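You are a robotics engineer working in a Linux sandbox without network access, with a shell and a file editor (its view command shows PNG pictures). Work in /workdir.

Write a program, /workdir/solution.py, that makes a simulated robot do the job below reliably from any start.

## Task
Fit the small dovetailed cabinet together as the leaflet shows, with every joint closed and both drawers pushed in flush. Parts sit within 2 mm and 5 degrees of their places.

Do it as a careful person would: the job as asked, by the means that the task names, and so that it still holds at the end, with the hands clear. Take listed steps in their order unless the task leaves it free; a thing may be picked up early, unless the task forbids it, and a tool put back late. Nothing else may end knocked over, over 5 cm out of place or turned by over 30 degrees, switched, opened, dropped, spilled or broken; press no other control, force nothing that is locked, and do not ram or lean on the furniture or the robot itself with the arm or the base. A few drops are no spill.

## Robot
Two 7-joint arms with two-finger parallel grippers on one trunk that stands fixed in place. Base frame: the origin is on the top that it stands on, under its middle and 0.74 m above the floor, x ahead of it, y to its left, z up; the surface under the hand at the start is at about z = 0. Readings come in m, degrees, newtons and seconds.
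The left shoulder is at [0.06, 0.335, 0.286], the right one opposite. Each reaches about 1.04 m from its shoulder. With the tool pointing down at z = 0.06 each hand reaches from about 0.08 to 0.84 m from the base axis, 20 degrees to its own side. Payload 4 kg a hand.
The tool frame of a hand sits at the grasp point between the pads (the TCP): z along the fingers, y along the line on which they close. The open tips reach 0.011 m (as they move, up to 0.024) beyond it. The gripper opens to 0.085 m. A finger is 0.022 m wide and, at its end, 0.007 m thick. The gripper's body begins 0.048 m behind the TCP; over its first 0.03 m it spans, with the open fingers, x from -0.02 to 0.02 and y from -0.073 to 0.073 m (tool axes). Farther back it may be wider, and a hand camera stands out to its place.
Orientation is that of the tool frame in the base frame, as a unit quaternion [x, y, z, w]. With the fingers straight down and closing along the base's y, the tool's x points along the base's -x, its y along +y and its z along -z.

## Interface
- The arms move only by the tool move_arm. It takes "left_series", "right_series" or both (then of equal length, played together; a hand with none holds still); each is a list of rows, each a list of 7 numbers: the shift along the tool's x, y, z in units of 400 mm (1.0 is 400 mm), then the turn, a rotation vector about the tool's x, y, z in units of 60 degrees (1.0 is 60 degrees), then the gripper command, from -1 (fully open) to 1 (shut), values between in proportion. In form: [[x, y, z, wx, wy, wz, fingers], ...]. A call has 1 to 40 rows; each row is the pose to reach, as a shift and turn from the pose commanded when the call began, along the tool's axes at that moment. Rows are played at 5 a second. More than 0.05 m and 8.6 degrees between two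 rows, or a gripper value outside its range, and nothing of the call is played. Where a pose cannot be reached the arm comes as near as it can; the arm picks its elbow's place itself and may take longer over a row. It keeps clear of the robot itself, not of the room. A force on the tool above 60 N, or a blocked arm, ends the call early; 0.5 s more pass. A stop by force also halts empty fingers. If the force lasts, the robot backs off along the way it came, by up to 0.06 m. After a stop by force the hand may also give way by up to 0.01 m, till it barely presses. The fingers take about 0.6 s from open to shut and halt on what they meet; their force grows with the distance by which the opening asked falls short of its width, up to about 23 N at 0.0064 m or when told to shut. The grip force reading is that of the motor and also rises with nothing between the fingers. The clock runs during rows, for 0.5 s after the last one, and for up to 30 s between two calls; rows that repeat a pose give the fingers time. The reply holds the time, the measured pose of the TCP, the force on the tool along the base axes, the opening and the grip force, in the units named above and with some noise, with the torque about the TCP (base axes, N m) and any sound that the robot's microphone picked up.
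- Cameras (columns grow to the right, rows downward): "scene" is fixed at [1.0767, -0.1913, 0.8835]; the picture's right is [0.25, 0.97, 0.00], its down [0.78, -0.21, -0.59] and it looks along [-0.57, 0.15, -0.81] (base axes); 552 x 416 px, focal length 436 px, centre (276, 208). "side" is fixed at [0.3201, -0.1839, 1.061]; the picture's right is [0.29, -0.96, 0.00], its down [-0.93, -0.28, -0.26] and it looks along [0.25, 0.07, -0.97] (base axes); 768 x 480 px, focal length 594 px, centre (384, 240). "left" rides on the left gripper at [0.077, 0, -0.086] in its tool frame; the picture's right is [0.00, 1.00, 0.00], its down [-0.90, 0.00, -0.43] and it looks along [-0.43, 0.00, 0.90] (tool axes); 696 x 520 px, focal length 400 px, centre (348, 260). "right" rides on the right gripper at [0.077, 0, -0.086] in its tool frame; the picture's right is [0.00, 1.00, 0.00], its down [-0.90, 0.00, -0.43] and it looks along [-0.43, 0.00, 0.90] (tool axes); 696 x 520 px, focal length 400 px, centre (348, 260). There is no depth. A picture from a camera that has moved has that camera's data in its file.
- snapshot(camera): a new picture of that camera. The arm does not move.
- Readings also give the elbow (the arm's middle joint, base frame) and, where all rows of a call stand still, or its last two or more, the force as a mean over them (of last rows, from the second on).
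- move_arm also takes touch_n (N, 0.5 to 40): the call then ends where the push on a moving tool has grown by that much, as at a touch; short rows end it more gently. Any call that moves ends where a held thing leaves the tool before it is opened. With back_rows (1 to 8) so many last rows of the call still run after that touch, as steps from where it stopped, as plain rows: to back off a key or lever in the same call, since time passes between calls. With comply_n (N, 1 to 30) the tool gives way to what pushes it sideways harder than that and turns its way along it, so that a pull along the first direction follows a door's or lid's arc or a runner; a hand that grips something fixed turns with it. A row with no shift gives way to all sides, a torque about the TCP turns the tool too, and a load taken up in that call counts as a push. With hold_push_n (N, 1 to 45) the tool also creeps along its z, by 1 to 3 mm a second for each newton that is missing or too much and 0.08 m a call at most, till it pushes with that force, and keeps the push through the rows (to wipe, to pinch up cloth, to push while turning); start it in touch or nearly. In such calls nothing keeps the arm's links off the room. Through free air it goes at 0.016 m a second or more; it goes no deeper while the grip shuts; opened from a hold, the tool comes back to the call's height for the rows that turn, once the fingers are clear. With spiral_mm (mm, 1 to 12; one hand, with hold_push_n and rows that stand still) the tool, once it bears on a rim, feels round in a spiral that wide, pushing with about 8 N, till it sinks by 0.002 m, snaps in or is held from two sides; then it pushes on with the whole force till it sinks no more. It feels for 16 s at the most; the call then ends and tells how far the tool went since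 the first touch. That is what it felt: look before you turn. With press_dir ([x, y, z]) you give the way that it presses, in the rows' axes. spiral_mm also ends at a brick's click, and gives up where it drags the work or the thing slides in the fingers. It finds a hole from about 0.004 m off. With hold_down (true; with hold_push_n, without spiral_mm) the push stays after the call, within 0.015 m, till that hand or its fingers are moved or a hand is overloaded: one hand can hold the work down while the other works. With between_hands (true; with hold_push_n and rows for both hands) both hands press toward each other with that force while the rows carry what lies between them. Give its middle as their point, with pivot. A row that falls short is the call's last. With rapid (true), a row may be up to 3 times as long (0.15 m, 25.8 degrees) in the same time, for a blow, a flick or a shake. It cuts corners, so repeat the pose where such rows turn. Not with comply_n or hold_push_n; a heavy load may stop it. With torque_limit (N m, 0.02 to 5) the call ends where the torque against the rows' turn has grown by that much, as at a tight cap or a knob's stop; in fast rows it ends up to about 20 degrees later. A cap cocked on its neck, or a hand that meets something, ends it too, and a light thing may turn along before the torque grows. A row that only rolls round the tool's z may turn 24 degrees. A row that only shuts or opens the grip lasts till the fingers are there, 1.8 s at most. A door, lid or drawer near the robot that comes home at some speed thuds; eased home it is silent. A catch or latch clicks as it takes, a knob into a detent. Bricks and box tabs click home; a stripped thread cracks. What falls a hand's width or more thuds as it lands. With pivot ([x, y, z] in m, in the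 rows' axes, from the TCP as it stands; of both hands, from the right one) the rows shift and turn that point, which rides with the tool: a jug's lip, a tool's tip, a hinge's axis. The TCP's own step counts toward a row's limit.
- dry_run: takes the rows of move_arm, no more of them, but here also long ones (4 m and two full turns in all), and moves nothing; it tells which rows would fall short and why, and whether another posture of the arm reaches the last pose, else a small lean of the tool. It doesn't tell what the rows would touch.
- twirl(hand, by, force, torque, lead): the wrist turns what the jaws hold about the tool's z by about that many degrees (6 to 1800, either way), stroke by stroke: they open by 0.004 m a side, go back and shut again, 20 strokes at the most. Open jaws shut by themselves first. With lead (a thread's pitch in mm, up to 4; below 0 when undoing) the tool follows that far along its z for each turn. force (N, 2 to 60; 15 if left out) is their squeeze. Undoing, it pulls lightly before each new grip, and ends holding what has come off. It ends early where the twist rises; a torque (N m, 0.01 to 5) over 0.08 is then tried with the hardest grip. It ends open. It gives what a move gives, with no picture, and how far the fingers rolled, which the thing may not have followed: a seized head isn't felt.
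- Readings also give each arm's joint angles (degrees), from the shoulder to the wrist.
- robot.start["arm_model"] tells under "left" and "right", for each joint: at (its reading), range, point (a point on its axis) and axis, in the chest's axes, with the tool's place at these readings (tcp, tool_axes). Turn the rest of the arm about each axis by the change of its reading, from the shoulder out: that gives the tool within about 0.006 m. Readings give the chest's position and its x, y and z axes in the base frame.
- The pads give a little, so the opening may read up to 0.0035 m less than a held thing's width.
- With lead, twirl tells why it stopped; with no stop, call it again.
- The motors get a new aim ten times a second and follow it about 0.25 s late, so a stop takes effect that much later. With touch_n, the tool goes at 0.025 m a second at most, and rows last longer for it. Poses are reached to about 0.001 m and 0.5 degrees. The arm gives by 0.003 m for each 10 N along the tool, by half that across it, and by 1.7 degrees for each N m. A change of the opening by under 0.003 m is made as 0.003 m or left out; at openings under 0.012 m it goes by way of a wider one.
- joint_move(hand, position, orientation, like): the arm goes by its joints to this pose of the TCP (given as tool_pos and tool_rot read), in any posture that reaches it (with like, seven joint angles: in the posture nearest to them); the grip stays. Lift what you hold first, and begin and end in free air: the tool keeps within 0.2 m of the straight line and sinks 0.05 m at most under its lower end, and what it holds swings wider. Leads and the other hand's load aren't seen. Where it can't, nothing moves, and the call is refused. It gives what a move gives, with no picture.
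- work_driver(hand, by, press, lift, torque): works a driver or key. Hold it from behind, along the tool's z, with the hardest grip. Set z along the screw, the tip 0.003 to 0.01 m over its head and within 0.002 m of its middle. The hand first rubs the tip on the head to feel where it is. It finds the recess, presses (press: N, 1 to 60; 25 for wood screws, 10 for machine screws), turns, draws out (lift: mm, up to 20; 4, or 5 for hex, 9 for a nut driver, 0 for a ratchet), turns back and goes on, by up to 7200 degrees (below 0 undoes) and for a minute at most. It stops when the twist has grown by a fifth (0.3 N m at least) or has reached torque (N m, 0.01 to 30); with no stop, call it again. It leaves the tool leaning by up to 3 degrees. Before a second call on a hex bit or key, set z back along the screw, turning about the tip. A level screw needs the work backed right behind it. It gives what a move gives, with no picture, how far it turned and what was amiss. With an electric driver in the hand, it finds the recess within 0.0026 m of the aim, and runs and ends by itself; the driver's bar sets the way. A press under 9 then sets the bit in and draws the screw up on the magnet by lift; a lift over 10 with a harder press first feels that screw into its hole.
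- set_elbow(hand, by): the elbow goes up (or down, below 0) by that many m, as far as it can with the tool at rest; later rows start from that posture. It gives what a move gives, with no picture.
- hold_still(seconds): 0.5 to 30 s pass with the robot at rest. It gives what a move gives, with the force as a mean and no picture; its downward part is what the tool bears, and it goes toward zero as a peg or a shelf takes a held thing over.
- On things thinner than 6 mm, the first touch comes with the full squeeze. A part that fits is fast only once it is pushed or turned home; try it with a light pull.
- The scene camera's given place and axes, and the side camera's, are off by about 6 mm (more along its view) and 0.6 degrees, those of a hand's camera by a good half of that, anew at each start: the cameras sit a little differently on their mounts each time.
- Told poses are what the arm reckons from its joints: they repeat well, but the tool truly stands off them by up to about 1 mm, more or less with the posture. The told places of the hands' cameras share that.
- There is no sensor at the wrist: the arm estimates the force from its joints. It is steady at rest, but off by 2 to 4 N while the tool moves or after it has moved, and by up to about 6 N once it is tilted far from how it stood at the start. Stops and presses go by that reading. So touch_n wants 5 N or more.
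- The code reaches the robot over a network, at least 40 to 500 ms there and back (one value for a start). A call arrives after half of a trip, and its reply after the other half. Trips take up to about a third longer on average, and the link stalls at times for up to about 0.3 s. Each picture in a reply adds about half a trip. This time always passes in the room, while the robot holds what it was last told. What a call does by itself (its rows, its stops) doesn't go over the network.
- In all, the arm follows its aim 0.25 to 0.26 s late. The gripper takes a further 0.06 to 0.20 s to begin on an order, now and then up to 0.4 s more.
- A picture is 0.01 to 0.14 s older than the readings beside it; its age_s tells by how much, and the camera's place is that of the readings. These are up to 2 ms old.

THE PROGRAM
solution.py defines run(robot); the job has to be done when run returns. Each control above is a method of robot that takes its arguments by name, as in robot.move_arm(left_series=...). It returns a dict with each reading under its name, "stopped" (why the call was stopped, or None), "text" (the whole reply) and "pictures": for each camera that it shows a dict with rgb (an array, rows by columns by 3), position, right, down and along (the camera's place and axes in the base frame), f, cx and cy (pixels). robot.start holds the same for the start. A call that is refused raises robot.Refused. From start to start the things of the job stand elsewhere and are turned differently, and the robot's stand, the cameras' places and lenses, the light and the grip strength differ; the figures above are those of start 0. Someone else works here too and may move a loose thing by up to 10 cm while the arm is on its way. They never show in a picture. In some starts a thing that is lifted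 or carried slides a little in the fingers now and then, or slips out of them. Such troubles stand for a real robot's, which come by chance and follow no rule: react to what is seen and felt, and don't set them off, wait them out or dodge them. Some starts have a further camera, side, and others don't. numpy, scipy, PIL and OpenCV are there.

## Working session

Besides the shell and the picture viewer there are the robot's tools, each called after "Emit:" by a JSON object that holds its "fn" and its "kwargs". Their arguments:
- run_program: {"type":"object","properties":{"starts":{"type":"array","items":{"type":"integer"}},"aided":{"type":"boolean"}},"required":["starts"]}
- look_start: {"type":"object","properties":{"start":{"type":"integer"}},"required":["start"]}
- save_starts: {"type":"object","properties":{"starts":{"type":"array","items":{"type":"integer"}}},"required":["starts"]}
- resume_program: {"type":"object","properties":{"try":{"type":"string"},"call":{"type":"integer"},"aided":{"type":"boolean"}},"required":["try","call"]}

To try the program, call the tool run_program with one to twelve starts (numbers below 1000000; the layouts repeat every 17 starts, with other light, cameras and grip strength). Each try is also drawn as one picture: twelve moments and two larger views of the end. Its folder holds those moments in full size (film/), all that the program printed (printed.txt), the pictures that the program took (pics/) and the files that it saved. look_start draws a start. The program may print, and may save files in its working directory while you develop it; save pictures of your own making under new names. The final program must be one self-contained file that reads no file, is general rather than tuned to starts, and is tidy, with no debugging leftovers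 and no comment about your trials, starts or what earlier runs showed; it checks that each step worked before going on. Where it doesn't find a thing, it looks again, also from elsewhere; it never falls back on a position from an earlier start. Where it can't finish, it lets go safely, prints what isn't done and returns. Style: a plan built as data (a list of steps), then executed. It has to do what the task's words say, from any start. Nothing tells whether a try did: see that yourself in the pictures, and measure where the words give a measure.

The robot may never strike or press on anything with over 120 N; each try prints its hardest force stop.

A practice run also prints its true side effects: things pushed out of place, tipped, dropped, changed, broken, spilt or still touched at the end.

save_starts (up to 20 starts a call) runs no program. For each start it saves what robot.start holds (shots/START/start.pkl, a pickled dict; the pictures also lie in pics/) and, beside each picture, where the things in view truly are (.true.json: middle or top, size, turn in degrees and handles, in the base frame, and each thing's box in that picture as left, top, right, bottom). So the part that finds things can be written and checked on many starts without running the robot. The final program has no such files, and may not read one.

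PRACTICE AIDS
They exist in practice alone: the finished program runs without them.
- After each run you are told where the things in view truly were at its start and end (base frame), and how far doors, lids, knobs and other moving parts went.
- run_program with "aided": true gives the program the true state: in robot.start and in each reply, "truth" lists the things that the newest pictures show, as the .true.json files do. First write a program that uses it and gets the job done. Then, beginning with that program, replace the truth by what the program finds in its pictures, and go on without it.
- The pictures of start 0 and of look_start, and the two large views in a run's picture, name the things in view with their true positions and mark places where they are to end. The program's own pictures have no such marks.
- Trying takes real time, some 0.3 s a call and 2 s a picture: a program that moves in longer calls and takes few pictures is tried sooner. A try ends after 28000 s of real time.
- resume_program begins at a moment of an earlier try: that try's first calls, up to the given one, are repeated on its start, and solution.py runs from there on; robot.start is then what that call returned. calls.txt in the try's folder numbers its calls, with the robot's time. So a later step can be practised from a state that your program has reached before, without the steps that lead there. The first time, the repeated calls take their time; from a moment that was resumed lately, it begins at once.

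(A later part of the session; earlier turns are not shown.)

```bash
cd /workdir; cat src/c_arms.py
```

```text
# ----------------------------------------------------------------------------------- arms

FULL_OPENING = 85.
MARGIN = 18.
HOVER = 65.
SLIDES = np.array([pose(x, 0, z, ry=turn) for x, z, turn in
                   itertools.product(np.arange(-15, 16, 1.5), np.arange(-9, 22, 1.5), np.arange(-54, 55, 3))])
PARKED = np.array([0., -5, 0, 60, 0, 60, 0])
SWIVELS = np.array(list(itertools.product(np.arange(-90, 91, 10), both(1), both(1))), float).T
MAST = np.array([(0, 0, 25, 62), (0, 0, 60, 55), (50, 0, 85, 30), (-50, 0, 85, 35), (-100, 0, 85, 35), (-130, 0, 850, 130)]
                + [(*point, 26) for point in np.linspace((-10, 0, 84), (-155, 0, 690), 20)], float)


def fingertip(width):
    """How far the tips reach beyond the tool point at this opening."""
    return 11 + 57.15 * (np.sqrt(1 - (width / 114.3 - 0.103) ** 2) - 0.767)


def hand_spheres(width):
    """The hand as spheres (x, y, z, radius) in the tool frame."""
    tip, pad = fingertip(width), width / 2
    finger = [(x, pad + 3.3, tip - back, 3.3) for x in (-7.7, -2.6, 2.6, 7.7) for back in (3.3, 9)]
    finger += [(x, pad + 6.3, tip - back, 6.3) for x in both(4.7) for back in (12, 19, 26, 33)]
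    finger += [(x, pad + 24, tip - 47, 10) for x in both(5)]
    finger += [(x, *point, 8) for x in (-11.5, 0, 11.5) for point in np.linspace((pad + 8, tip - 42), (13, -80), 4)]
    finger += [(0, *point, 15) for point in np.linspace((pad + 24, tip - 55), (52 + width / 8, -66 - width / 5), 3)]
    body = [(0, y, -68, 20) for y in (-20, 0, 20)] + [(0, 0, z, 41) for z in (-125, -160, -200, -240)]
    body += [(-42, y, z, 19) for y in both(8) for z in (-95, -112)] + [(83, 0, -100, 24), (55, 0, -117, 14)]
    body += [(62, y, -156, 26) for y in both(22)]
    return np.array(finger + [(x, -y, z, radius) for x, y, z, radius in finger] + body)


def slit(width):
    """A strip beyond the hand that its camera sees between the fingers' links, in the tool frame."""
    return np.array([(-30, -1, 5), (-30, 1, 5), (-90, 1, 5), (-90, -1, 5)]) * (1, width / 2 + 1, 1)


def as_spheres(points):
    return np.insert(points, 3, 0, axis=1)


def placed(motion, spheres):
    centres = carry(motion, spheres[:, :3])
    return np.concatenate([centres, np.broadcast_to(spheres[:, 3:], centres.shape[:-1] + (1,))], axis=-1)


def clearance(spheres, things, balls=()):
    """For each row of spheres, its least distance from the table, the things and further spheres."""
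    centres, radii = spheres[..., :3], spheres[..., 3]
    least = centres[..., 2] - radii
    for thing in things:
        local = carry(inv(thing.pose), centres)
        near = norm(local - local.clip(thing.shape.low, thing.shape.high), axis=-1) - radii < 60
        local, boxes = local[near][:, None], thing.shape.boxes
        beyond = np.maximum(boxes[:, 0] - local, local - boxes[:, 1])
        distance = norm(beyond.clip(0, None), axis=-1) + beyond.max(-1).clip(None, 0)
        least[near] = np.minimum(least[near], distance.min(1, initial=99) - radii[near])
    if len(balls):
        distance, index = cKDTree(balls[:, :3]).query(centres, k=3)
        least = np.minimum(least, (distance - balls[index, 3]).min(-1) - radii)
    return least.min(-1)


class Linkage:
    """Forward and inverse kinematics of an arm whose joints roll and pitch by turns."""

    def __init__(self, model, chest):
        points, axes = 1000 * np.array(model['point'] + [model['tcp']]), unit(np.array(model['axis'] + model['tool_axes']))
        for joint in range(6, -1, -1):
            back = Rotation.from_rotvec(-model['at'][joint] * axes[joint], degrees=True).as_matrix()
            points[joint + 1:] = (points[joint + 1:] - points[joint]) @ back.T + points[joint]
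            axes[joint + 1:] = axes[joint + 1:] @ back.T
        self.points, self.limits = points + 1000 * np.array(chest), np.array(model['range'])
        self.signs, self.tool_axes = np.sign(axes[:7].sum(1)), np.round(axes[7:].T)
        self.shoulder = np.r_[self.points[0, :2], self.points[1, 2]]
        self.lengths = np.diff(self.points[1::2, 2])

    def forward(self, postures):
        """The joints' places and the tool's pose."""
        angles, axes = np.radians(postures) * self.signs, np.eye(3)
        places = [np.broadcast_to(self.points[0], angles.shape[:-1] + (3,))]
        for joint, link in enumerate(np.diff(self.points, axis=0)):
            axes = axes @ spin(2 - joint % 2, angles[..., joint])
            places.append(places[-1] + axes @ link)
        return np.stack(places, axis=-2), frame(places[-1], axes @ self.tool_axes)

    def inverse(self, tool):
        """A posture for each entry of SWIVELS, and how far each stays from its nearest joint limit."""
        swivel, shoulder_flip, wrist_flip = np.radians(SWIVELS[0])[:, None], SWIVELS[1], SWIVELS[2]
        upper, fore, hand = self.lengths
        aim = np.tile(tool[:3, 3], (len(swivel), 1))
        for _ in range(5):
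            reach = aim - hand * tool[:3, 2] - self.shoulder
            span = norm(reach, axis=1, keepdims=True).clip(upper - fore + 10, upper + fore - 0.1)
            ahead = unit(reach)
            aside = unit(np.cross(Z, ahead))
            share = (upper ** 2 + span ** 2 - fore ** 2) / (2 * upper * span)
            up = share * ahead + np.sqrt(1 - share ** 2) * (np.cos(swivel) * np.cross(ahead, aside) + np.sin(swivel) * aside)
            angles = [np.arctan2(shoulder_flip * up[:, 1], shoulder_flip * up[:, 0]), shoulder_flip * np.arccos(up[:, 2])]
            axes = spin(2, angles[0]) @ spin(1, angles[1])
            out = np.einsum('nji,nj->ni', axes, unit(span * ahead - upper * up))
            angles += [np.arctan2(out[:, 1], out[:, 0]), np.arccos(out[:, 2])]
            rest = np.swapaxes(axes @ spin(2, angles[2]) @ spin(1, angles[3]), 1, 2) @ tool[:3, :3] @ self.tool_axes.T
            angles += [np.arctan2(wrist_flip * rest[:, 1, 2], wrist_flip * rest[:, 0, 2]),
                       wrist_flip * np.arccos(rest[:, 2, 2].clip(-1, 1)),
                       np.arctan2(wrist_flip * rest[:, 2, 1], -wrist_flip * rest[:, 2, 0])]
            postures = np.degrees(np.stack(angles, axis=1)) * self.signs
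            miss = tool[:3, 3] - self.forward(postures)[0][:, -1]
            aim += miss
        room = np.minimum(postures - self.limits[:, 0], self.limits[:, 1] - postures) * (1, 2, 1, 2, 1, 2, 1)
        return postures, np.where(norm(miss, axis=1) < 2, room.min(1), -99)

    def spheres(self, postures):
        """The moving links as spheres."""
        places = self.forward(postures)[0]
        shoulder, elbow, wrist = places[..., 1, :], places[..., 3, :], places[..., 5, :]
        centres = np.concatenate([np.linspace(shoulder, elbow, 8, axis=-2)[..., 2:, :],
                                  np.linspace(elbow, wrist, 6, axis=-2)[..., 1:, :]], axis=-2)
        return np.insert(centres, 3, 54, axis=-1)

    @property
    def column(self):
        return np.array([(*self.shoulder[:2], height, 50) for height in range(20, 240, 36)])


class Arm:
    """One arm with its gripper and camera."""

    def __init__(self, cell, name):
        self.cell, self.name, self.lens = cell, name, Lens()
        self.linkage = Linkage(cell.reading['arm_model'][name], cell.reading['chest position'])
        self.lens.origin = View(cell.reading['pictures'][name], self.lens).hand[:3, 3] - self.pose[:3, 3]
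        self.aim, self.opening = self.pose, FULL_OPENING
        self.held = self.grip = self.anchor = self.span = None
        self.trail, self.dead_ends = [], []

    def read(self, what):
        return np.array(self.cell.reading[f'{self.name}_{what}'], float)

    @property
    def posture(self):
        return self.read('joint angles')

    @property
    def width(self):
        return 1000 * float(self.read('width'))

    @property
    def pose(self):
        return frame(1000 * self.read('tool_pos'), Rotation.from_quat(self.read('tool_rot')).as_matrix())

    @property
    def parked(self):
        return self.pose[2, 3] > 700

    @property
    def load(self):
        return self.held and (self.held, self.grip)

    @property
    def spheres(self):
        return np.vstack([self.linkage.spheres(self.posture), placed(self.pose, hand_spheres(self.width))])

    def call(self, control, **arguments):
        """Use a control of the robot; returns why it stopped early, if it did."""
        try:
            self.cell.reading = getattr(self.cell.robot, control)(**arguments)
        except self.cell.robot.Refused as refusal:
            raise Refusal(f'the {self.name} arm refused {control}: {refusal}') from refusal
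        if part := self.held:
            part.pose = self.pose @ self.grip
            if self.width < self.span - 2.5:
                self.held, self.aim, self.trail = None, self.pose, self.trail or [pose(z=HOVER) @ self.pose]
                part.pose = frame((*part.centre[:2], 15), part.pose[:3, :3])
                part.lose()
                self.dead_ends.clear()
                raise Trouble(f'the {part.kind} slipped out of the {self.name} hand')
        return self.cell.reading['stopped']

    def look(self):
        view = View(self.cell.robot.snapshot(camera=self.name)['pictures'][self.name], self.lens)
        view.mask(np.vstack([self.spheres, self.cell.rest_of_robot(self)]))
        view.unmask(carry(view.hand, slit(self.width)))
        if self.held:
            self.held.pose = view.hand @ self.grip
        return view

    def line(self, goal, step=15., **options):
        """Move the tool straight to a pose, by about step in each row; returns why it stopped early, if it did."""
        start, change = self.aim, twist(inv(self.aim) @ goal)
        count = int(np.ceil(max(norm(change[:3]), 3 * norm(change[3:])) / step).clip(1, 39))
        shares = np.minimum(np.arange(1, count + 2) / count, 1)
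        rows = np.insert(np.outer(shares, change / np.repeat((400, 60), 3)), 6, 1 - 2 * self.opening / FULL_OPENING, axis=1)
        stop = self.call('move_arm', **{f'{self.name}_series': rows.tolist()}, **options)
        self.aim = goal
        if stop:
            done = twist(inv(start) @ self.pose) @ change / max(change @ change, 1e-6)
            self.aim = start @ pose(*np.clip(done, 0, 1) * change)
            if gap(self.aim, self.pose)[0] > 5:
                self.aim = self.pose
        return stop

    def fingers(self, opening):
        self.opening = float(np.clip(opening, 0, FULL_OPENING))
        self.line(self.aim)

    def advance(self, goal, step):
        """Feel straight ahead into a tight place, and remember the way out."""
        self.trail.append(self.aim)
        if stop := self.line(goal, step, touch_n=9):
            raise Trouble(f'the {self.name} hand met something: {stop}')

    def back_out(self, keep=0):
        while len(self.trail) > keep:
            goal = self.trail.pop()
            if gap(self.aim, goal)[0] > 0.5 and (stop := self.line(goal, 8)):
                raise Trouble(f'the {self.name} hand does not come away: {stop}')

    def take(self, part, grip):
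        self.held, self.grip, self.anchor, self.span = part, grip, grip, self.width
        part.rest = part.fixture = None

    def let_go(self):
        self.held, self.trail = None, [self.aim @ pose(z=-HOVER)]
        self.fingers(self.width + 12)
        self.back_out()

    def follow(self, view):
        """Measure how the held part sits in the fingers, where it may have slid."""
        part, things = self.held, self.cell.things
        part.pose = view.hand @ self.anchor
        fit([view], [Group([part], view.hand, (.5, .3, .5, .3, .5, .3))], things, (4, 3, 2, 2))
        grade, still = edge_grade([view], [part], things), part.pose
        if grade < 0.8:
            slid = hunt([view], part, view.hand @ SLIDES @ self.anchor, (2, .3, 2, .3, 3, .3), things)
            if slid > grade + 0.1:
                grade, self.anchor = slid, inv(view.hand) @ part.pose
            else:
                part.pose = still
        self.grip = inv(view.hand) @ part.pose
        if grade < 0.38:
            raise Trouble(f'the {part.kind} is not to be made out in the hand')

    def body(self, width, load=None):
        """The hand and what it holds, given as (thing, grip), as spheres in the tool frame."""
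        spheres = hand_spheres(width)
        if load:
            points = carry(load[1], np.vstack([load[0].shape.edge[::4], load[0].shape.face[::6]]))
            spheres = np.vstack([spheres, as_spheres(points)])
        return spheres

    def room(self, postures, body):
        """For each posture the whole arm's clearance from known things, and its height over the unknown ones."""
        spheres = np.concatenate([self.linkage.spheres(postures), placed(self.linkage.forward(postures)[1], body)], axis=-2)
        return np.c_[clearance(spheres, self.cell.obstacles(self.held), self.cell.rest_of_robot(self)),
                     (spheres[..., 2] - spheres[..., 3]).min(-1) - self.cell.floor]

    def stance(self, poses, start=None):
        """The easiest posture at the first pose from which the arm can go straight through the others, and its cost."""
        postures, room = (np.array(values) for values in zip(*map(self.linkage.inverse, poses)))
        room, jump = room.min(0), abs(np.diff(postures, axis=0)).max((0, 2), initial=0)
        way = abs(postures[0] - (self.posture if start is None else start))
        bend = abs(postures[..., [3, 5]]).min((0, 2))
        costs = (0.25 * abs(SWIVELS[0]) + 0.06 * way.max(1) + 0.02 * way.sum(1) + 0.1 * jump
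                 + (25 - room).clip(0, None) + (30 - bend).clip(0, None) + (abs(postures[0, :, 0]) - 90).clip(0, None))
        tried = abs(postures[0] - np.reshape(self.dead_ends, (-1, 1, 7)))[..., :4].max(2).min(0, initial=99) < 15
        usable = np.flatnonzero((room > 7) & (jump < 50) & (bend > 12) & ~tried)
        for index in usable[costs[usable].argsort()]:
            links = self.linkage.spheres(postures[:, index])
            if clearance(links, self.cell.obstacles(self.held), self.cell.stand).min() > 20:
                return postures[0, index], costs[index]
        return None, np.inf

    def route(self, goal):
        """Postures that lead to the goal with nothing in the way, found on a map of postures higher up; or None."""
        body, random = self.body(max(self.width, self.opening), self.load), np.random.default_rng(0)
        ends = np.array([self.posture, goal])
        wanted, places = self.room(ends, body) - 2, self.linkage.forward(ends)[1][:, :3, 3]
        nodes = list(ends)
        for scatter, share, lift in itertools.product((0, 6, 12, 20, 30), (0, 0.5, 1), (0.04, 0.1, 0.18, 0.3, 0.6, 1)):
            node = ends[0] + share * (ends[1] - ends[0]) + random.normal(0, scatter, 7)
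            node[1::2] += lift * (PARKED - node)[1::2]
            nodes.append(node.clip(*(self.linkage.limits - both(5)).T))
        nodes = np.array(nodes)

        def free(postures):
            away = norm(self.linkage.forward(postures)[1][:, None, :3, 3] - places, axis=2)
            return (self.room(postures, body) > (wanted + 0.2 * away[..., None]).min(1).clip(None, MARGIN)).all(1)

        @functools.cache
        def passable(a, b):
            postures = np.linspace(nodes[a], nodes[b], int(abs(nodes[b] - nodes[a]).max() / 1.5) + 3)
            tools = self.linkage.forward(postures)[1][:, :3, 3]
            return (norm(tools - np.linspace(tools[0], tools[-1], len(tools)), axis=1).max() < 180
                    and tools[:, 2].min() > tools[[0, -1], 2].min() - 40 and free(postures[::5]).all() and free(postures).all())

        nodes = np.vstack([ends, nodes[2:][free(nodes[2:])]])
        costs = 25 + norm(nodes[:, None] - nodes, axis=2)
        while (previous := dijkstra(costs, indices=1, return_predecessors=True)[1])[0] >= 0:
            path = [0]
            while path[-1] != 1:
                path.append(previous[path[-1]])
            if not (blocked := first(edge for edge in zip(path, path[1:]) if not passable(*sorted(edge)))):
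                return list(nodes[path[1:]])
            costs[blocked] = costs[blocked[::-1]] = np.inf

    def travel(self, choose):
        """Go to the posture that choose() gives, asking again while it proves to be a dead end."""
        self.back_out()
        for _ in range(5):
            if (goal := choose()) is None:
                raise Trouble(f'the {self.name} arm does not reach')
            self.dead_ends.append(goal)
            if route := self.route(goal):
                break
        else:
            raise Trouble(f'the {self.name} arm has no free way')
        for start, end in zip([self.posture] + route, route):
            if abs(end - start).max() > 0.5:
                self.swing(start, end)
        self.dead_ends.pop()

    def swing(self, start, end):
        """Move by the joints; a way that is long, or that the arm will not go at once, is gone in two halves."""
        way, tool = abs(end - start).max(), self.linkage.forward(end)[1]
        if way < 100:
            with contextlib.suppress(Refusal):
                stop = self.call('joint_move', hand=self.name, position=(tool[:3, 3] / 1000).tolist(), like=end.tolist(),
                                 orientation=Rotation.from_matrix(tool[:3, :3]).as_quat().tolist())
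                self.aim = self.pose if stop else tool
                if stop:
                    raise Trouble(f'the {self.name} arm was stopped on its way: {stop}')
                return
        if way < 6:
            raise Trouble(f'the {self.name} arm will not go on')
        self.swing(start, (start + end) / 2)
        self.swing((start + end) / 2, end)

    def go(self, poses):
        """Go to the first pose, in a posture from which the arm can go straight through the others."""
        self.travel(lambda: self.stance(poses)[0])

    def park(self):
        """Raise the arm out of the other one's way, turned aside as far as a wall demands."""
        if not self.parked:
            postures = np.array([(swing, *PARKED[1:6], self.posture[6].clip(-160, 160)) for swing in (0, 12, -12, 25, -25)])
            self.travel(lambda: postures[self.room(postures, self.body(self.opening, self.load))[:, 0].clip(None, 12).argmax()])

    def viewpoint(self, target, distances, elevations, headings):
        """The easiest posture that aims the camera at the target, and its cost; earlier choices are preferred."""
        body, things, best = self.body(FULL_OPENING), self.cell.obstacles(self.held), (None, np.inf)
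        for (far, distance), (low, elevation), heading in itertools.product(enumerate(distances), enumerate(elevations), headings):
            if 12 * (far + low) > best[1]:
                continue
            tool = frame(target) @ pose(rz=heading) @ pose(ry=90 + elevation) @ pose(z=-distance, rz=90) @ inv(CAMERA)
            spheres = placed(tool, body)
            if (clearance(spheres, things, self.cell.stand) > MARGIN and (spheres[:, 2] - spheres[:, 3]).min() > self.cell.floor + 10
                    and self.cell.in_sight(target, tool)):
                posture, cost = self.stance([tool])
                best = min(best, (posture, cost + 12 * (far + low)), key=lambda choice: choice[1])
        return best

    def look_at(self, target, distances, elevations, headings=range(0, 360, 30)):
        self.travel(lambda: self.viewpoint(target, distances, elevations, headings)[0])
        self.line(self.aim)
        return self.look()

    def look_around(self, target, ranges, elevations):
        """Pictures of a point, one for each choice of distances, from sides as far apart as the arm can manage."""
        used = []
        for distances in ranges:
            for apart in (100, 70, 40, 0):
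                headings = [heading for heading in range(0, 360, 15)
                            if all(abs((heading - other + 180) % 360 - 180) >= apart for other in used)]
                with contextlib.suppress(Trouble):
                    view = self.look_at(target, distances, elevations, headings)
                    used.append(heading_of(view.pose[:3, 2]))
                    yield view
                    break
```

```bash
cd /workdir; cat src/d_cell.py src/e_grasps.py
```

```text
# ------------------------------------------------------------------------------ the table

FIXTURES = {
    'jig': Pattern(Thing('jig', pose()), Thing('bottom', pose(z=14))),
    'wide rack': Pattern(Thing('wide rack', pose()), Thing('side', pose(55, 0, 35.8)),
                         Thing('side', pose(-55, 0, 35.8, ry=180)), Thing('divider', pose(z=28.7))),
    'long rack': Pattern(Thing('long rack', pose()), Thing('back panel', pose(z=27.7))),
}
LEAFLET = Pattern(Thing('leaflet', pose()))
WANTED = ['wide rack', 'long rack', 'top', 'drawer', 'drawer', 'handle']
ON_EACH_FACE = [pose(), pose(rx=90), pose(rx=-90), pose(ry=90), pose(ry=-90), pose(ry=180)]
RESTS = {
    'side': ON_EACH_FACE,
    'back panel': ON_EACH_FACE[:2],
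    'divider': [pose(), pose(rx=90), pose(ry=90)],
    'top': ON_EACH_FACE,
    'drawer': [pose(), *ON_EACH_FACE[2:]],
    'handle': [pose(), pose(rx=90)],
}
CLOSE, STEEP = (240, 300, 380), (68, 56, 78, 44)
LOOKOUTS = [np.array((x, y, 0.)) for x in (280, 560, 60, 820) for y in (0, -280, 280)]


def resting(kind):
    """The poses in which a part can rest on the table, one for each way up."""
    return [pose(z=-carry(rest, SHAPES[kind].corners)[:, 2].min()) @ rest for rest in RESTS[kind]]


@functools.cache
def lying(kind):
    return [Pattern(Thing(kind, rest)) for rest in resting(kind)]


class Cell:
    """The robot and what it knows of the table."""

    def __init__(self, robot):
        self.robot, self.reading = robot, robot.start
        self.arms = [Arm(self, 'right'), Arm(self, 'left')]
        self.stand = np.vstack([MAST] + [arm.linkage.column for arm in self.arms])
        self.things, self.jig, self.overviews = [], None, []
        self.walls = [Thing('wall', pose(y=420)), Thing('wall', pose(y=-420, rz=180)), Thing('wall', pose(x=620, rz=-90))]
        self.floor = 280.

    def obstacles(self, without=None):
        return [thing for thing in self.things + self.walls if thing is not without]

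    def rest_of_robot(self, arm):
        return np.vstack([self.stand] + [other.spheres for other in self.arms if other is not arm])

    def of_kind(self, *kinds):
        return [thing for thing in self.things if thing.kind in kinds]

    def cluster(self, thing):
        """The thing's fixture with all that stands in it, or a loose thing alone."""
        root = thing.fixture or thing
        return [root] + [other for other in self.things if other.fixture is root]

    def in_sight(self, target, tool):
        """Whether the camera of a hand at this pose sees a point past other things and the robot's stand."""
        eye = (tool @ CAMERA)[:3, 3]
        return (clearance(as_spheres(np.linspace(target, eye, 20)[1:]), [], self.stand) > 8
                and not any(thing.hides(target[None], eye)[0] for thing in self.things if not thing.surrounds(target)))

    def groups(self, thing, play=0.5, height=0.5):
        """Level a thing's cluster. Returns its freedom as a whole, and that of each part to shift a little in the fixture."""
        root, *parts = members = self.cluster(thing)
        motion = root.levelled() @ inv(root.pose)
        for member in members:
            member.pose = motion @ member.pose
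        spread = (2, 2, 2, 2, 2, 2) if root.rest is None else (4, 4, height, height / 4, height / 4, 1.5 if parts else 5)
        return ([Group(members, frame(root.centre), spread)]
                + [Group([part], frame(part.centre), (play, play, .01, .01, .01, play)) for part in parts])

    def measure(self, views, thing, least=0.5):
        """Fit a thing's cluster to the views, first as a whole; returns whether the views confirm the thing."""
        before = {member: member.pose for member in self.cluster(thing)}
        groups = self.groups(thing)
        fit(views, groups[:1], self.things, (10, 6, 4))
        fit(views, groups, self.things, (3, 2, 2))
        grade = edge_grade(views, [thing], self.things)
        if grade < 0.75 and not thing.fixture:
            grade = tilt_to_fit(views, thing, grade, self.things)
        print('     measure', thing.kind, twist(thing.pose), 'grade %.2f' % grade)
        if grade < least:
            for member in before:
                member.pose = before[member]
        thing.doubtful = grade < least
        return not thing.doubtful

    def engage(self, arm):
        """Make this the working arm: the other one is parked, and the camera's mount is known."""
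        for other in self.arms:
            if other is not arm and not other.held:
                other.park()
        if self.of_kind('leaflet') and not arm.lens.calibrated:
            self.calibrate(arm)

    def calibrate(self, arm):
        """Find how the camera really sits by looking at the jig from different sides."""
        cluster, lens, views, sightings = self.cluster(self.jig), arm.lens, [], []
        shifts = frame(np.mgrid[-24:25:2, -24:25:2, -10:11:5].reshape(3, -1).T)
        arm.fingers(FULL_OPENING)
        for view in arm.look_around(self.jig.centre + 20 * Z, ((330, 400), (190, 240, 300), (190, 240, 300)), (64, 54, 74, 42)):
            with self.jig.moved_to(self.jig.pose):
                hunt([view], self.jig, shifts @ self.jig.pose, (5, 5, 5, 1, 1, 1), [], count=4)
                sightings.append(view.project(carry(self.jig.pose, self.jig.shape.corners))[0])
            views.append(view)
            reconcile(views, sightings, cluster, lens)
        fit(views, self.groups(self.jig, height=0.02)[:1], self.things, (8, 5, 3), lens)
        fit(views, self.groups(self.jig, play=0.3, height=0.02), self.things, (4, 3, 2, 2), lens)
        if len(views) < 2 or edge_grade(views, cluster, self.things) < 0.5:
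            raise Trouble(f'the {arm.name} camera does not agree with itself about the jig')
        lens.calibrated = True

    def observer(self, target, *choices):
        """Make the arm ready that can best aim its camera at a point, and return it; None if neither can."""
        costs = {arm: arm.viewpoint(target, *choices)[1] + 50 * arm.parked for arm in self.arms}
        if costs[arm := min(costs, key=costs.get)] < np.inf:
            self.engage(arm)
            arm.fingers(FULL_OPENING)
            return arm

    def close_looks(self, target):
        """Up to two close pictures of a point, from different sides."""
        if arm := self.observer(target, CLOSE, STEEP, range(0, 360, 30)):
            yield from arm.look_around(target, (CLOSE, CLOSE), STEEP)

    def lookouts(self, near=None):
        """Pictures from high up of one place after the other, each by an arm that can get there."""
        for target in LOOKOUTS if near is None else [near, *sorted(LOOKOUTS, key=lambda place: norm(place - near))]:
            if clearance(as_spheres([target + 100 * Z]), self.walls) > 0:
                for arm in sorted(self.arms, key=lambda arm: arm.parked):
                    with contextlib.suppress(Trouble):
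                        self.engage(arm)
                        yield arm.look_at(target, (560, 660, 460), (78, 62, 46))
                        break

    def add(self, things):
        for part in things[1:]:
            part.fixture, part.oriented = things[0], True
        self.things += things

    def find_jig(self):
        for view in self.lookouts():
            self.overviews.append(view)
            if found := best_of(finds([FIXTURES['jig']], [view], [])):
                self.add(found)
                self.jig, found[1].home = found[0], pose()
                self.walls = [Thing('wall', self.jig.pose @ pose(y=420))]
                return
        raise Trouble('the jig with the bottom is not to be seen')

    def find_leaflet(self):
        """Find the leaflet behind the jig; it stands against whatever ends the table there."""
        views, found = self.overviews, None
        for view in self.lookouts((self.jig.pose @ pose(0, 290, 130))[:3, 3]):
            views.append(view)
            if found := best_of(finds([LEAFLET], views, [], spread=(20, 20, 4, .5, .5, 8))):
                edge = found[0].shape.edge
                if all(sum(view.sees(carry(found[0].pose, edge[end * edge[:, 0] > 209]), []).sum() for view in views) > 5
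                       for end in both(1)):
                    break
        if not found:
            raise Trouble('the leaflet is not to be seen')
        self.add(found)
        rear = carry(inv(self.jig.pose) @ found[0].pose, found[0].shape.corners)[:, 1].max()
        self.walls, self.floor = [Thing('wall', self.jig.pose @ pose(y=max(rear + 40, 420)))], 35.

    def find_parts(self):
        """Find the racks and the loose parts, taking these to lie the right way up till several pictures fail."""
        self.engage(min(self.arms, key=lambda arm: arm.parked))
        for count, view in enumerate(itertools.chain(self.overviews, self.lookouts())):
            for kind in (Counter(WANTED) - Counter(thing.kind for thing in self.things)).elements():
                patterns = [FIXTURES[kind]] if kind in FIXTURES else lying(kind)[:None if count > 4 or kind == 'handle' else 1]
                if found := best_of(finds(patterns, [view], self.things)):
                    self.add(found)
            if not (missing := Counter(WANTED) - Counter(thing.kind for thing in self.things)):
                return
        raise Trouble(f'not to be seen: {", ".join(missing)}')

    def locate(self, part):
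        """Make sure where a part is: where it was last seen, near there, or anywhere on the table."""
        def leads():
            yield part.centre
            for view in self.lookouts(part.centre * (1, 1, 0)):
                if found := best_of(finds(lying(part.kind), [view], self.obstacles(part)), least=0.4):
                    yield found[0].centre

        for lead in leads():
            views = []
            for view in self.close_looks(lead):
                views.append(view)
                if not part.lost and self.measure(views, part, least=0.6):
                    return
            if views and self.retrieve(part, views):
                return
        raise Trouble(f'the {part.kind} is not to be seen')

    def retrieve(self, part, views):
        """Look for a lost part where it was taken from, flat on the table and askew; returns whether it is in the views."""
        guess, others, patterns = part.pose, self.obstacles(part), lying(part.kind)
        if part.lost and part.origin:
            part.pose, part.rest, part.fixture = part.origin
            part.oriented = self.measure(views, part, least=0.72)
        if part.doubtful:
            part.lose()
            part.pose = guess
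            candidates = list(finds(patterns, views, others))
            if not best_of(candidates, least=0.8):
                candidates += [find._replace(support=0.9 * find.support) for find in finds(patterns, views, others, askew=True)]
            if not (found := best_of(candidates, least=0.5)):
                return False
            part.pose, part.rest = found[0].pose, found[0].rest
            print('REFOUND', part.kind, twist(part.pose), part.rest is None)
        part.doubtful = part.lost = False
        self.check_neighbours(views)
        return True

    def check_neighbours(self, views):
        """Give up the places of the parts that should show in the views and do not."""
        for part in self.of_kind(*RESTS):
            confirmed, shown = edge_evidence(views, [part], self.things)
            if shown > 8 and confirmed < 0.4 * shown and not self.measure(views, part, least=0.4):
                fitted = part.home is not None
                part.lose()
                part.origin = None
                if fitted:
                    raise Trouble(f'the {part.kind} has come loose')

    def orient(self, part):
        """Of the half turns in which a grooved part looks alike, take the one whose groove comes out where it should."""
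        contrasts, mouths = {}, list(itertools.product(enumerate(HALF_TURNS), MOUTHS[part.kind]))
        for (index, turn), mouth in mouths:
            at = part.pose @ turn @ mouth.frame
            if index in contrasts or at[2, 2] < -0.35 or max(contrasts.values(), default=0) > 0.2:
                continue
            rise = np.degrees(np.arcsin(at[2, 2].clip(-1, 1)))
            headings = range(0, 360, 30) if rise > 70 else heading_of(-at[:3, 2]) + np.array([0, 20, -20])
            choices = at[:3, 3], (190, 240, 300), np.minimum(rise + np.array([38, 48, 28]), 80), headings
            if arm := self.observer(*choices):
                if not self.measure([view := arm.look_at(*choices)], part):
                    raise Trouble(f'the {part.kind} is not where it was seen')
                for (other, turn), mouth in mouths:
                    if (contrast := mouth_contrast(view, part.pose @ turn @ mouth.frame, mouth, self.things)) is not None:
                        contrasts[other] = contrast
        print('ORIENT', part.kind, contrasts)
        if contrasts:
            turn = HALF_TURNS[max(range(len(HALF_TURNS)), key=lambda index: contrasts.get(index, 0.1))]
            part.pose, part.rest, part.oriented = part.pose @ turn, None if part.rest is None else part.rest @ turn, True

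    def take_stock(self, kind):
        """Settle all doubts about where parts are, and about the way round of the loose ones of this kind."""
        while part := first(part for part in sorted(self.of_kind(*RESTS), key=lambda part: not part.lost) if part.doubtful):
            self.locate(part)
        for part in self.of_kind(kind):
            if not part.oriented:
                self.orient(part)


# --------------------------------------------------------------------------------- grasps

Pinch = namedtuple('Pinch', 'axis box cost')
Pinch.__doc__ = """Two opposite faces of a box in a part, along one of the part's axes, that the pads can close on."""

Grasp = namedtuple('Grasp', 'cost grip width')
Grasp.__doc__ = """A hold on a part; the grip is the part's pose in the tool frame."""

Pickup = namedtuple('Pickup', 'cost arm part grasp opening posture')
Stroke = namedtuple('Stroke', 'cost arm part way')

PINCHES = {
    'side': [Pinch(1, (both(5), both(30), both(29.65)), 0), Pinch(0, (both(5), (-30, 19.45), both(19.9)), 35),
             Pinch(2, (both(5), both(4), both(29.65)), 20)],
    'back panel': [Pinch(axis, (both(63.5), both(1.9), both(19.85)), 0) for axis in (1, 2)],
    'divider': [Pinch(axis, (both(3.85), both(24.3), both(22.8)), 0) for axis in (0, 1, 2)],
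    'top': [Pinch(axis, (both(59.6), both(30), both(5)), 0) for axis in (1, 2)],
    'handle': [Pinch(0, (both(36), both(6), (4.5, 14.5)), 0), Pinch(1, (both(36), both(6), (4.5, 14.5)), 45),
               Pinch(2, (both(14), both(6), (4.5, 14.5)), 20)],
    'drawer': [Pinch(0, (both(27.5), (-18, 29), both(19.5)), 0), Pinch(2, (both(27.2), (-18, 29), both(19.5)), 20),
               Pinch(1, (both(27), (-18, -12.15), both(19.5)), 30), Pinch(1, (both(23), (26.3, 30), both(19.5)), 30),
               Pinch(1, (both(27), (-18, 30), both(19.5)), 20)],
}
PAD = np.array([(x, 0, -back) for x in np.arange(-10.5, 11) for back in np.arange(0.5, 30)])
RAKE_OPENING = 25.


def grasps(part):
    """The ways to take a part from above as it lies, the best first."""
    result = []
    for pinch in PINCHES[part.kind]:
        axis, box = part.pose[:3, pinch.axis], np.array(list(itertools.product(*pinch.box)))
        if abs(axis[2]) > 0.35:
            continue
        along = unit(np.cross(axis, Z))
        local = inv(frame(carry(part.pose, box).mean(0), np.array([along, axis, np.cross(along, axis)]).T)) @ part.pose
        length, width, height = np.ptp(carry(local, box), axis=0)
        for lean, turn, depth in itertools.product(range(-60, 61, 10), (0, 180), (22, 14, 8, 5, 2.6)):
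            tip = pose(ry=lean) @ pose(rx=180) @ pose(rz=turn)
            tip[2, 3] = height / 2 - depth - carry(tip, PAD)[:, 2].min()
            pad = carry(tip, PAD)
            pad = pad[abs(pad[:, 2]) < height / 2, 0]
            for shift in (0, 7, -7, 14, -14, 22, -22, 34, -34, 48, -48):
                if abs(shift) < length / 2 and (area := (abs(pad - pad.mean() + shift) < length / 2).sum()) > 12:
                    tool = frame((shift - pad.mean(), 0, 0)) @ tip @ frame(-fingertip(width) * Z)
                    cost = pinch.cost + 300 / np.sqrt(area) + 0.4 * abs(shift) + 0.15 * abs(lean)
                    result.append(Grasp(cost, inv(tool) @ local, width))
    return sorted(result, key=lambda grasp: grasp.cost)


def ends_of_reach(tool):
    """The tool's poses on its way to a grasp from behind, and away from it upward."""
    return [tool @ pose(z=-HOVER), tool, pose(z=HOVER) @ tool]


def opening_for(cell, part, grasp):
    """The widest useful opening with which a hand gets to a grasp, or None."""
    tool = part.pose @ inv(grasp.grip)
    if clearance(placed(tool, hand_spheres(grasp.width)), cell.obstacles(part), cell.stand) > 0.8:
        way = np.array([tool @ frame(-back * Z) for back in (0, 6, 15, 30, HOVER)])
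        for opening in np.minimum(grasp.width + np.array([20, 12, 7]), FULL_OPENING):
            if clearance(placed(way, hand_spheres(opening)), cell.obstacles(), cell.stand).min() > 1:
                return opening


def pickups(cell, part, grasp):
    """The arms that can take the part by this grasp, and how."""
    way = ends_of_reach(part.pose @ inv(grasp.grip))
    if (opening := opening_for(cell, part, grasp)) and all(cell.in_sight(part.centre, tool) for tool in way[:2]):
        for arm in cell.arms:
            posture, cost = arm.stance(way)
            if posture is not None:
                cost += grasp.cost + (grasp.width + 20 - opening) / 2 + 25 * arm.parked + 15 * (not arm.lens.calibrated)
                yield Pickup(cost, arm, part, grasp, opening, posture)


def room_to_let_go(cell, part, tool, width, margin=0.5):
    way = np.array([tool @ frame(-back * Z) for back in (0, 10, 25, HOVER)])
    return all(clearance(placed(way, hand_spheres(opening)), cell.obstacles(part), cell.stand).min() > margin
               for opening in (width, min(width + 12, FULL_OPENING)))


def free_spots(cell, part):
    """Places on the table with room for the part and a hand, those in the middle first."""
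    spots = np.array([(x, y, 0.) for x in range(180, 750, 60) for y in range(-360, 361, 60)])
    radius = norm(part.shape.high) + 45
    for thing in cell.obstacles(part):
        local = carry(inv(thing.pose), spots + thing.centre * Z)
        spots = spots[norm(local - local.clip(thing.shape.low, thing.shape.high), axis=1) > radius]
    ahead = carry(inv(cell.jig.pose), spots)
    in_the_way = (abs(ahead[:, 0]) < 160) & (ahead[:, 1] < 0) & (ahead[:, 1] > -260)
    return spots[(norm(spots - (420, 0, 0), axis=1) + 150 * in_the_way).argsort()]


def landings(cell, arm, part, grasp, start, rests):
    """Some poses on the table in which an arm can put down what it holds by this grasp, each after its cost, best first."""
    result = []
    for rest, spot, heading in itertools.product(rests, free_spots(cell, part)[:16:2], range(0, 360, 30)):
        place = pose(*spot, rz=heading) @ rest
        tool = place @ inv(grasp.grip)
        if len(result) < 36 and abs(tool[2, 1]) < 0.3 and tool[2, 2] < -0.45 and room_to_let_go(cell, part, tool, grasp.width):
            if (cost := arm.stance(ends_of_reach(tool)[::-1], start)[1]) < np.inf:
                result.append((cost, place))
    return sorted(result, key=lambda landing: landing[0])


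def sweep(grasp, backs):
    """Where a hand's spheres come in the part's frame while it opens and goes back from a grasp, high over the table."""
    tools = pose(z=999) @ inv(grasp.grip) @ frame(np.outer(backs, -Z))
    return np.vstack([placed(tools[0], hand_spheres(grasp.width)), *placed(tools, hand_spheres(min(grasp.width + 14, FULL_OPENING)))])


def meeting(cell, giver, part, grasp, hold):
    """The best pose in the air at which one arm offers a part by a grasp, and how the other takes it by a hold; or None."""
    taker, best, least = first(arm for arm in cell.arms if arm is not giver), None, np.inf
    across = unit(grasp.grip[2, :3] - hold.grip[2, :3]) * -np.sign(giver.linkage.shoulder[1])
    aside = unit(np.cross(across, np.eye(3)[abs(across).argmin()]))
    level = frame((0, 0, 0), np.array([aside, across, np.cross(aside, across)]))
    for spot, heading, roll in itertools.product(free_spots(cell, part)[:9:3], (0, 25, -25), range(0, 360, 30)):
        at = pose(*spot[:2], 190, rz=heading) @ pose(ry=roll) @ level
        ways = [ends_of_reach(at @ inv(each.grip)) for each in (grasp, hold)]
        hands = np.vstack([placed(tool, hand_spheres(FULL_OPENING)) for way in ways for tool in way])
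        if max(way[1][2, 2] for way in ways) < 0.2 and clearance(hands, cell.obstacles(part), cell.stand) > 1.5 * MARGIN:
            (offer, cost), (posture, more) = giver.stance(ways[0][1::-1]), taker.stance(ways[1])
            if cost + more < least and clearance(giver.linkage.spheres(offer), [], taker.linkage.spheres(posture)) > 30:
                best, least = (at, Pickup(cost + more, taker, part, hold, min(hold.width + 14, FULL_OPENING), posture)), cost + more
    return best


def strokes(cell, part, shift):
    """The ways to draw a part over the table by a shift, with the fingertips behind it."""
    corners, others, hand = carry(part.pose, part.shape.corners), cell.obstacles(part), hand_spheres(RAKE_OPENING)
    slides = frame(np.linspace(0 * shift, shift, 12))
    if clearance(placed(slides[3:], as_spheres(corners + 5 * Z)), others).min() < 2:
        return
    away = frame(part.centre * (1, 1, 0)) @ pose(rz=heading_of(-shift))
    for lean, turn in itertools.product(range(0, 61, 10), (0, 180)):
        tool = pose(ry=-lean) @ pose(rx=180) @ pose(rz=turn)
        tool[2, 3] = max(2.5, corners[:, 2].max() - 12) - carry(tool, PAD + fingertip(RAKE_OPENING) * Z)[:, 2].min()
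        starts = away @ frame(np.outer(range(150, -30, -3), X)) @ tool
        start = starts[max(0, (clearance(placed(starts, hand), [part]) > 2).argmin() - 3)]
        way = np.vstack([[pose(z=HOVER) @ start], slides @ start])
        if clearance(placed(way, hand), others, cell.stand).min() > 2:
            way = way[[0, 1, 6, -1]]
            yield from (Stroke(arm.stance(way)[1] + 0.3 * lean + 25 * arm.parked, arm, part, way) for arm in cell.arms)


def rake(cell, part):
    """The best stroke that draws a part to where a hand can take it, or None."""
    best, least = None, np.inf
    for length, heading in itertools.product((60, 120, 180, 210, 250, 320), range(0, 360, 15)):
        shift = length * pose(rz=heading)[:3, 0]
        if 0.2 * length + 60 < least and 200 < norm(part.centre + shift) < 800:
            stroke = min(strokes(cell, part, shift), key=lambda stroke: stroke.cost, default=None)
            if stroke and stroke.cost < least:
                with part.moved_to(frame(shift) @ part.pose):
                    onward = first(pickup for grasp in grasps(part)[:40] for pickup in pickups(cell, part, grasp))
                if onward and (cost := 0.2 * length + stroke.cost + onward.cost) < least:
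                    best, least = stroke, cost
    return best
```

```bash
cd /workdir; cat src/f_joints.py
```

```text
# ---------------------------------------------------------------------------- the cabinet

Joint = namedtuple('Joint', 'way gates entry hosts approach twins')
Joint.__doc__ = """How a part goes in: its way, the offsets from home at which it is lined up by sight and those through
which it then goes by touch, the parts that take it, how the fingers best point, and the turns that leave it the same."""


def above(*heights):
    return [pose(z=height) for height in heights]


def nose_up(depth, height, tilt):
    """A drawer whose rear lower edge is so deep in its opening and so high over the floor."""
    return pose(0, depth - 18, height - 19.5, rx=tilt) @ pose(0, -30, 19.5)


JOINTS = {
    'side': Joint(-Z, above(28, 13), above(6, 0), 'bottom', -Z, HALF_TURNS[:1]),
    'back panel': Joint(-Z, above(58, 43), above(36.5, 31, 0), 'side', -Z, HALF_TURNS),
    'divider': Joint(-Z, above(50, 7), above(0), 'bottom', -Z, HALF_TURNS),
    'top': Joint(-Z, above(28, 13), above(6, 0), 'side', -Z, HALF_TURNS[:1]),
    'handle': Joint(-Z, above(24, 10), above(4, 0), 'top', -Z, HALF_TURNS[:2]),
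    'drawer': Joint(Y, [nose_up(-22, 55, 6), nose_up(-18, 6, 6), nose_up(-5, 1.8, 6)],
                    [nose_up(2.5, 1.8, 6), nose_up(2.5, -0.4, 6), nose_up(6, -0.3, 0), nose_up(25, 0.2, 0)],
                    'bottom', unit(0.5 * Y - Z), HALF_TURNS[:1]),
}
NUDGES = [pose(0.45 * x, 0.45 * y) for x, y in
          ((0, 0), (0, 0), (0, 1), (0, -1), (1, 0), (-1, 0), (1, 2), (-1, -2), (2, -1), (-2, 1), (0, 0))]
KNOB = np.array([0, -30.4, -2])


class Place:
    """Where one part belongs in the cabinet."""

    def __init__(self, cell, kind, home):
        self.cell, self.kind, self.home, self.joint = cell, kind, home, JOINTS[kind]

    @property
    def part(self):
        return next((thing for thing in self.cell.things if thing.home is self.home), None)

    @property
    def spares(self):
        return [thing for thing in self.cell.of_kind(self.kind) if thing.home is None]

    def seat(self, offset=np.eye(4)):
        """The part's pose at an offset from its home, going by the parts that take it as they now stand."""
        bottom, drawn, found = self.cell.of_kind('bottom')[0].pose, [], []
        for host in self.cell.of_kind(self.joint.hosts):
            points = np.array([(host.home[0, 3], self.home[1, 3] + step, 0) for step in both(3)])
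            drawn += list(points[:, :2] @ (1, 1j))
            found += list(carry(inv(bottom) @ host.pose @ inv(host.home), points)[:, :2] @ (1, 1j))
        turn = np.angle(np.vdot(drawn - np.mean(drawn), found - np.mean(found)))
        shift = np.mean(found) - np.mean(drawn) * np.exp(1j * turn)
        return (bottom @ pose(shift.real, shift.imag, rz=np.degrees(turn))
                @ frame(self.home[:3, 3]) @ offset @ frame((0, 0, 0), self.home[:3, :3]))

    def lag(self, part, offset=np.eye(4)):
        """How far the part's last corner is short of an offset from home, along its way."""
        corners = np.array(list(itertools.product(*zip(part.shape.low, part.shape.high))))
        short = (carry(self.seat(offset), corners) - carry(part.pose, corners)) @ self.cell.jig.pose[:3, :3] @ self.joint.way
        return short.max()

    def holds_part(self, views):
        """Measure the part that was put here; returns whether it sits as far in as it was put."""
        cell, part = self.cell, self.part
        fit(views, cell.groups(part)[:1] + [Group([part], part.pose, (1, 2, 1, 1, 1, 1))], cell.things, (8, 6, 4, 3, 2, 2))
        home, turn = self.seat() @ inv(frame((0, 0, 0), self.home[:3, :3])), frame((0, 0, 0), self.home[:3, :3])
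        error, grade = twist(inv(home) @ part.pose @ inv(turn)), edge_grade(views, [part], cell.things)
        print('SEATED', part.kind, error, round(grade, 2))
        across = abs(error[:3]) * (1 - self.joint.way.clip(0, 1))
        if grade < 0.5 or across.max() > 1.6 or abs(error[3:]).max() > 3.5:
            return False
        part.pose = home @ pose(*error * (1, 1, 0, 0, 0, 1)) @ turn
        fit(views, cell.groups(part, play=0.3), cell.things, (3, 2, 2))
        return True

    def passage(self, part, grip, width, margin=1.5):
        """The tool's first, last and parting pose on the way in, if the hand and the part have room."""
        cell, way = self.cell, np.array([self.seat(offset) for offset in self.joint.gates + self.joint.entry])
        tools, strangers = way @ inv(grip), [thing for thing in cell.obstacles(part) if thing not in cell.cluster(cell.jig)]
        if (clearance(placed(tools, hand_spheres(width)), cell.obstacles(part), cell.stand).min() > margin
                and room_to_let_go(cell, part, tools[-1], width, margin - 1)
                and clearance(placed(way, as_spheres(part.shape.edge[::4])), strangers).min() > 3):
            return [tools[0], tools[-1], tools[-1] @ pose(z=-HOVER)]

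    def holds(self, part):
        """Grasps of the part as it lies with which it could go in, each with the turn under which it does."""
        result = []
        for grasp, twin in itertools.product(grasps(part), self.joint.twins):
            axes = self.home[:3, :3] @ (grasp.grip @ twin)[:3, :3].T
            if abs(axes[2, 1]) < 0.3 and axes[2, 2] < -0.4:
                lean = np.degrees(np.arccos(min(1, axes[:, 2] @ self.joint.approach)))
                blind = max(0, axes[:2, 0] @ self.joint.way[:2])
                result.append((grasp._replace(cost=grasp.cost + 0.6 * lean + 30 * blind), twin))
        return sorted(result, key=lambda hold: hold[0].cost)

    def transfer(self, part, holds):
        """The best way for one hand to take the part straight to this place: a pickup and a turn, or None."""
        best, least = None, np.inf
        for grasp, twin in holds:
            if grasp.cost + 20 > least:
                break
            if opening_for(self.cell, part, grasp) and (way := self.passage(part, grasp.grip @ twin, grasp.width)):
                for pickup in pickups(self.cell, part, grasp):
                    cost = pickup.cost + pickup.arm.stance(way, pickup.posture)[1]
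                    if cost < least:
                        best, least = (pickup._replace(cost=cost), twin), cost
        return best

    def detour(self, part):
        """A pickup and a pose on the table from which the part can then be taken straight to this place, or None."""
        cell = self.cell
        starts = distinct(pickup for grasp in grasps(part) for pickup in pickups(cell, part, grasp))
        for rest in resting(part.kind) if starts else ():
            with part.moved_to(rest):
                holds = [(grasp, twin) for grasp, twin in self.holds(part)[:300] if self.passage(part, grasp.grip @ twin, grasp.width)]
            for pickup in starts if holds else ():
                best, least = None, np.inf
                for cost, spot in landings(cell, pickup.arm, part, pickup.grasp, pickup.posture, [rest])[:16]:
                    with part.moved_to(spot):
                        onward = self.transfer(part, holds[:40])
                    if onward and cost + onward[0].cost < least:
                        best, least = (pickup, spot), cost + onward[0].cost
                if best:
                    return best

    def takeovers(self, part, offers):
        """For each of some (arm, grasp) that lets the other arm take the part over and bring it here: how, and with which turn."""
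        with part.moved_to(self.seat()):
            holds = [grasp for grasp, twin in self.holds(part) if twin is HALF_TURNS[0] and self.passage(part, grasp.grip, grasp.width)]
        holds = [(hold._replace(grip=hold.grip @ twin), twin) for hold in holds[:60] for twin in self.joint.twins]
        takers = np.array([sweep(hold, (0, 15, 35)) for hold, _ in holds])
        for giver, grasp in offers if holds else ():
            apart = np.flatnonzero(clearance(takers, [], sweep(grasp, (0, 15, 35))) > 5)
            for hold, twin in (holds[index] for index in apart[:6]):
                if found := meeting(self.cell, giver, part, grasp, hold):
                    at, pickup = found
                    if pickup.arm.stance(self.passage(part, hold.grip @ twin, hold.width))[0] is not None:
                        yield giver, grasp, at, pickup, twin
                        break

    def relay(self, part):
        """A pickup after which the other hand can take the part over and bring it here, or None."""
        offers = ((pickup.arm, grasp) for grasp in grasps(part) for pickup in pickups(self.cell, part, grasp))
        for giver, grasp, *_ in self.takeovers(part, offers):
            return first(pickup for pickup in pickups(self.cell, part, grasp) if pickup.arm is giver)


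def distinct(pickups, count=200):
    """The best of the first few pickups for each arm and each way in which the fingers point at the part."""
    best = {}
    for pickup in sorted(itertools.islice(pickups, count), key=lambda pickup: pickup.cost):
        best.setdefault((pickup.arm, *np.round(pickup.grasp.grip[2, :3], 1)), pickup)
    return list(best.values())
```

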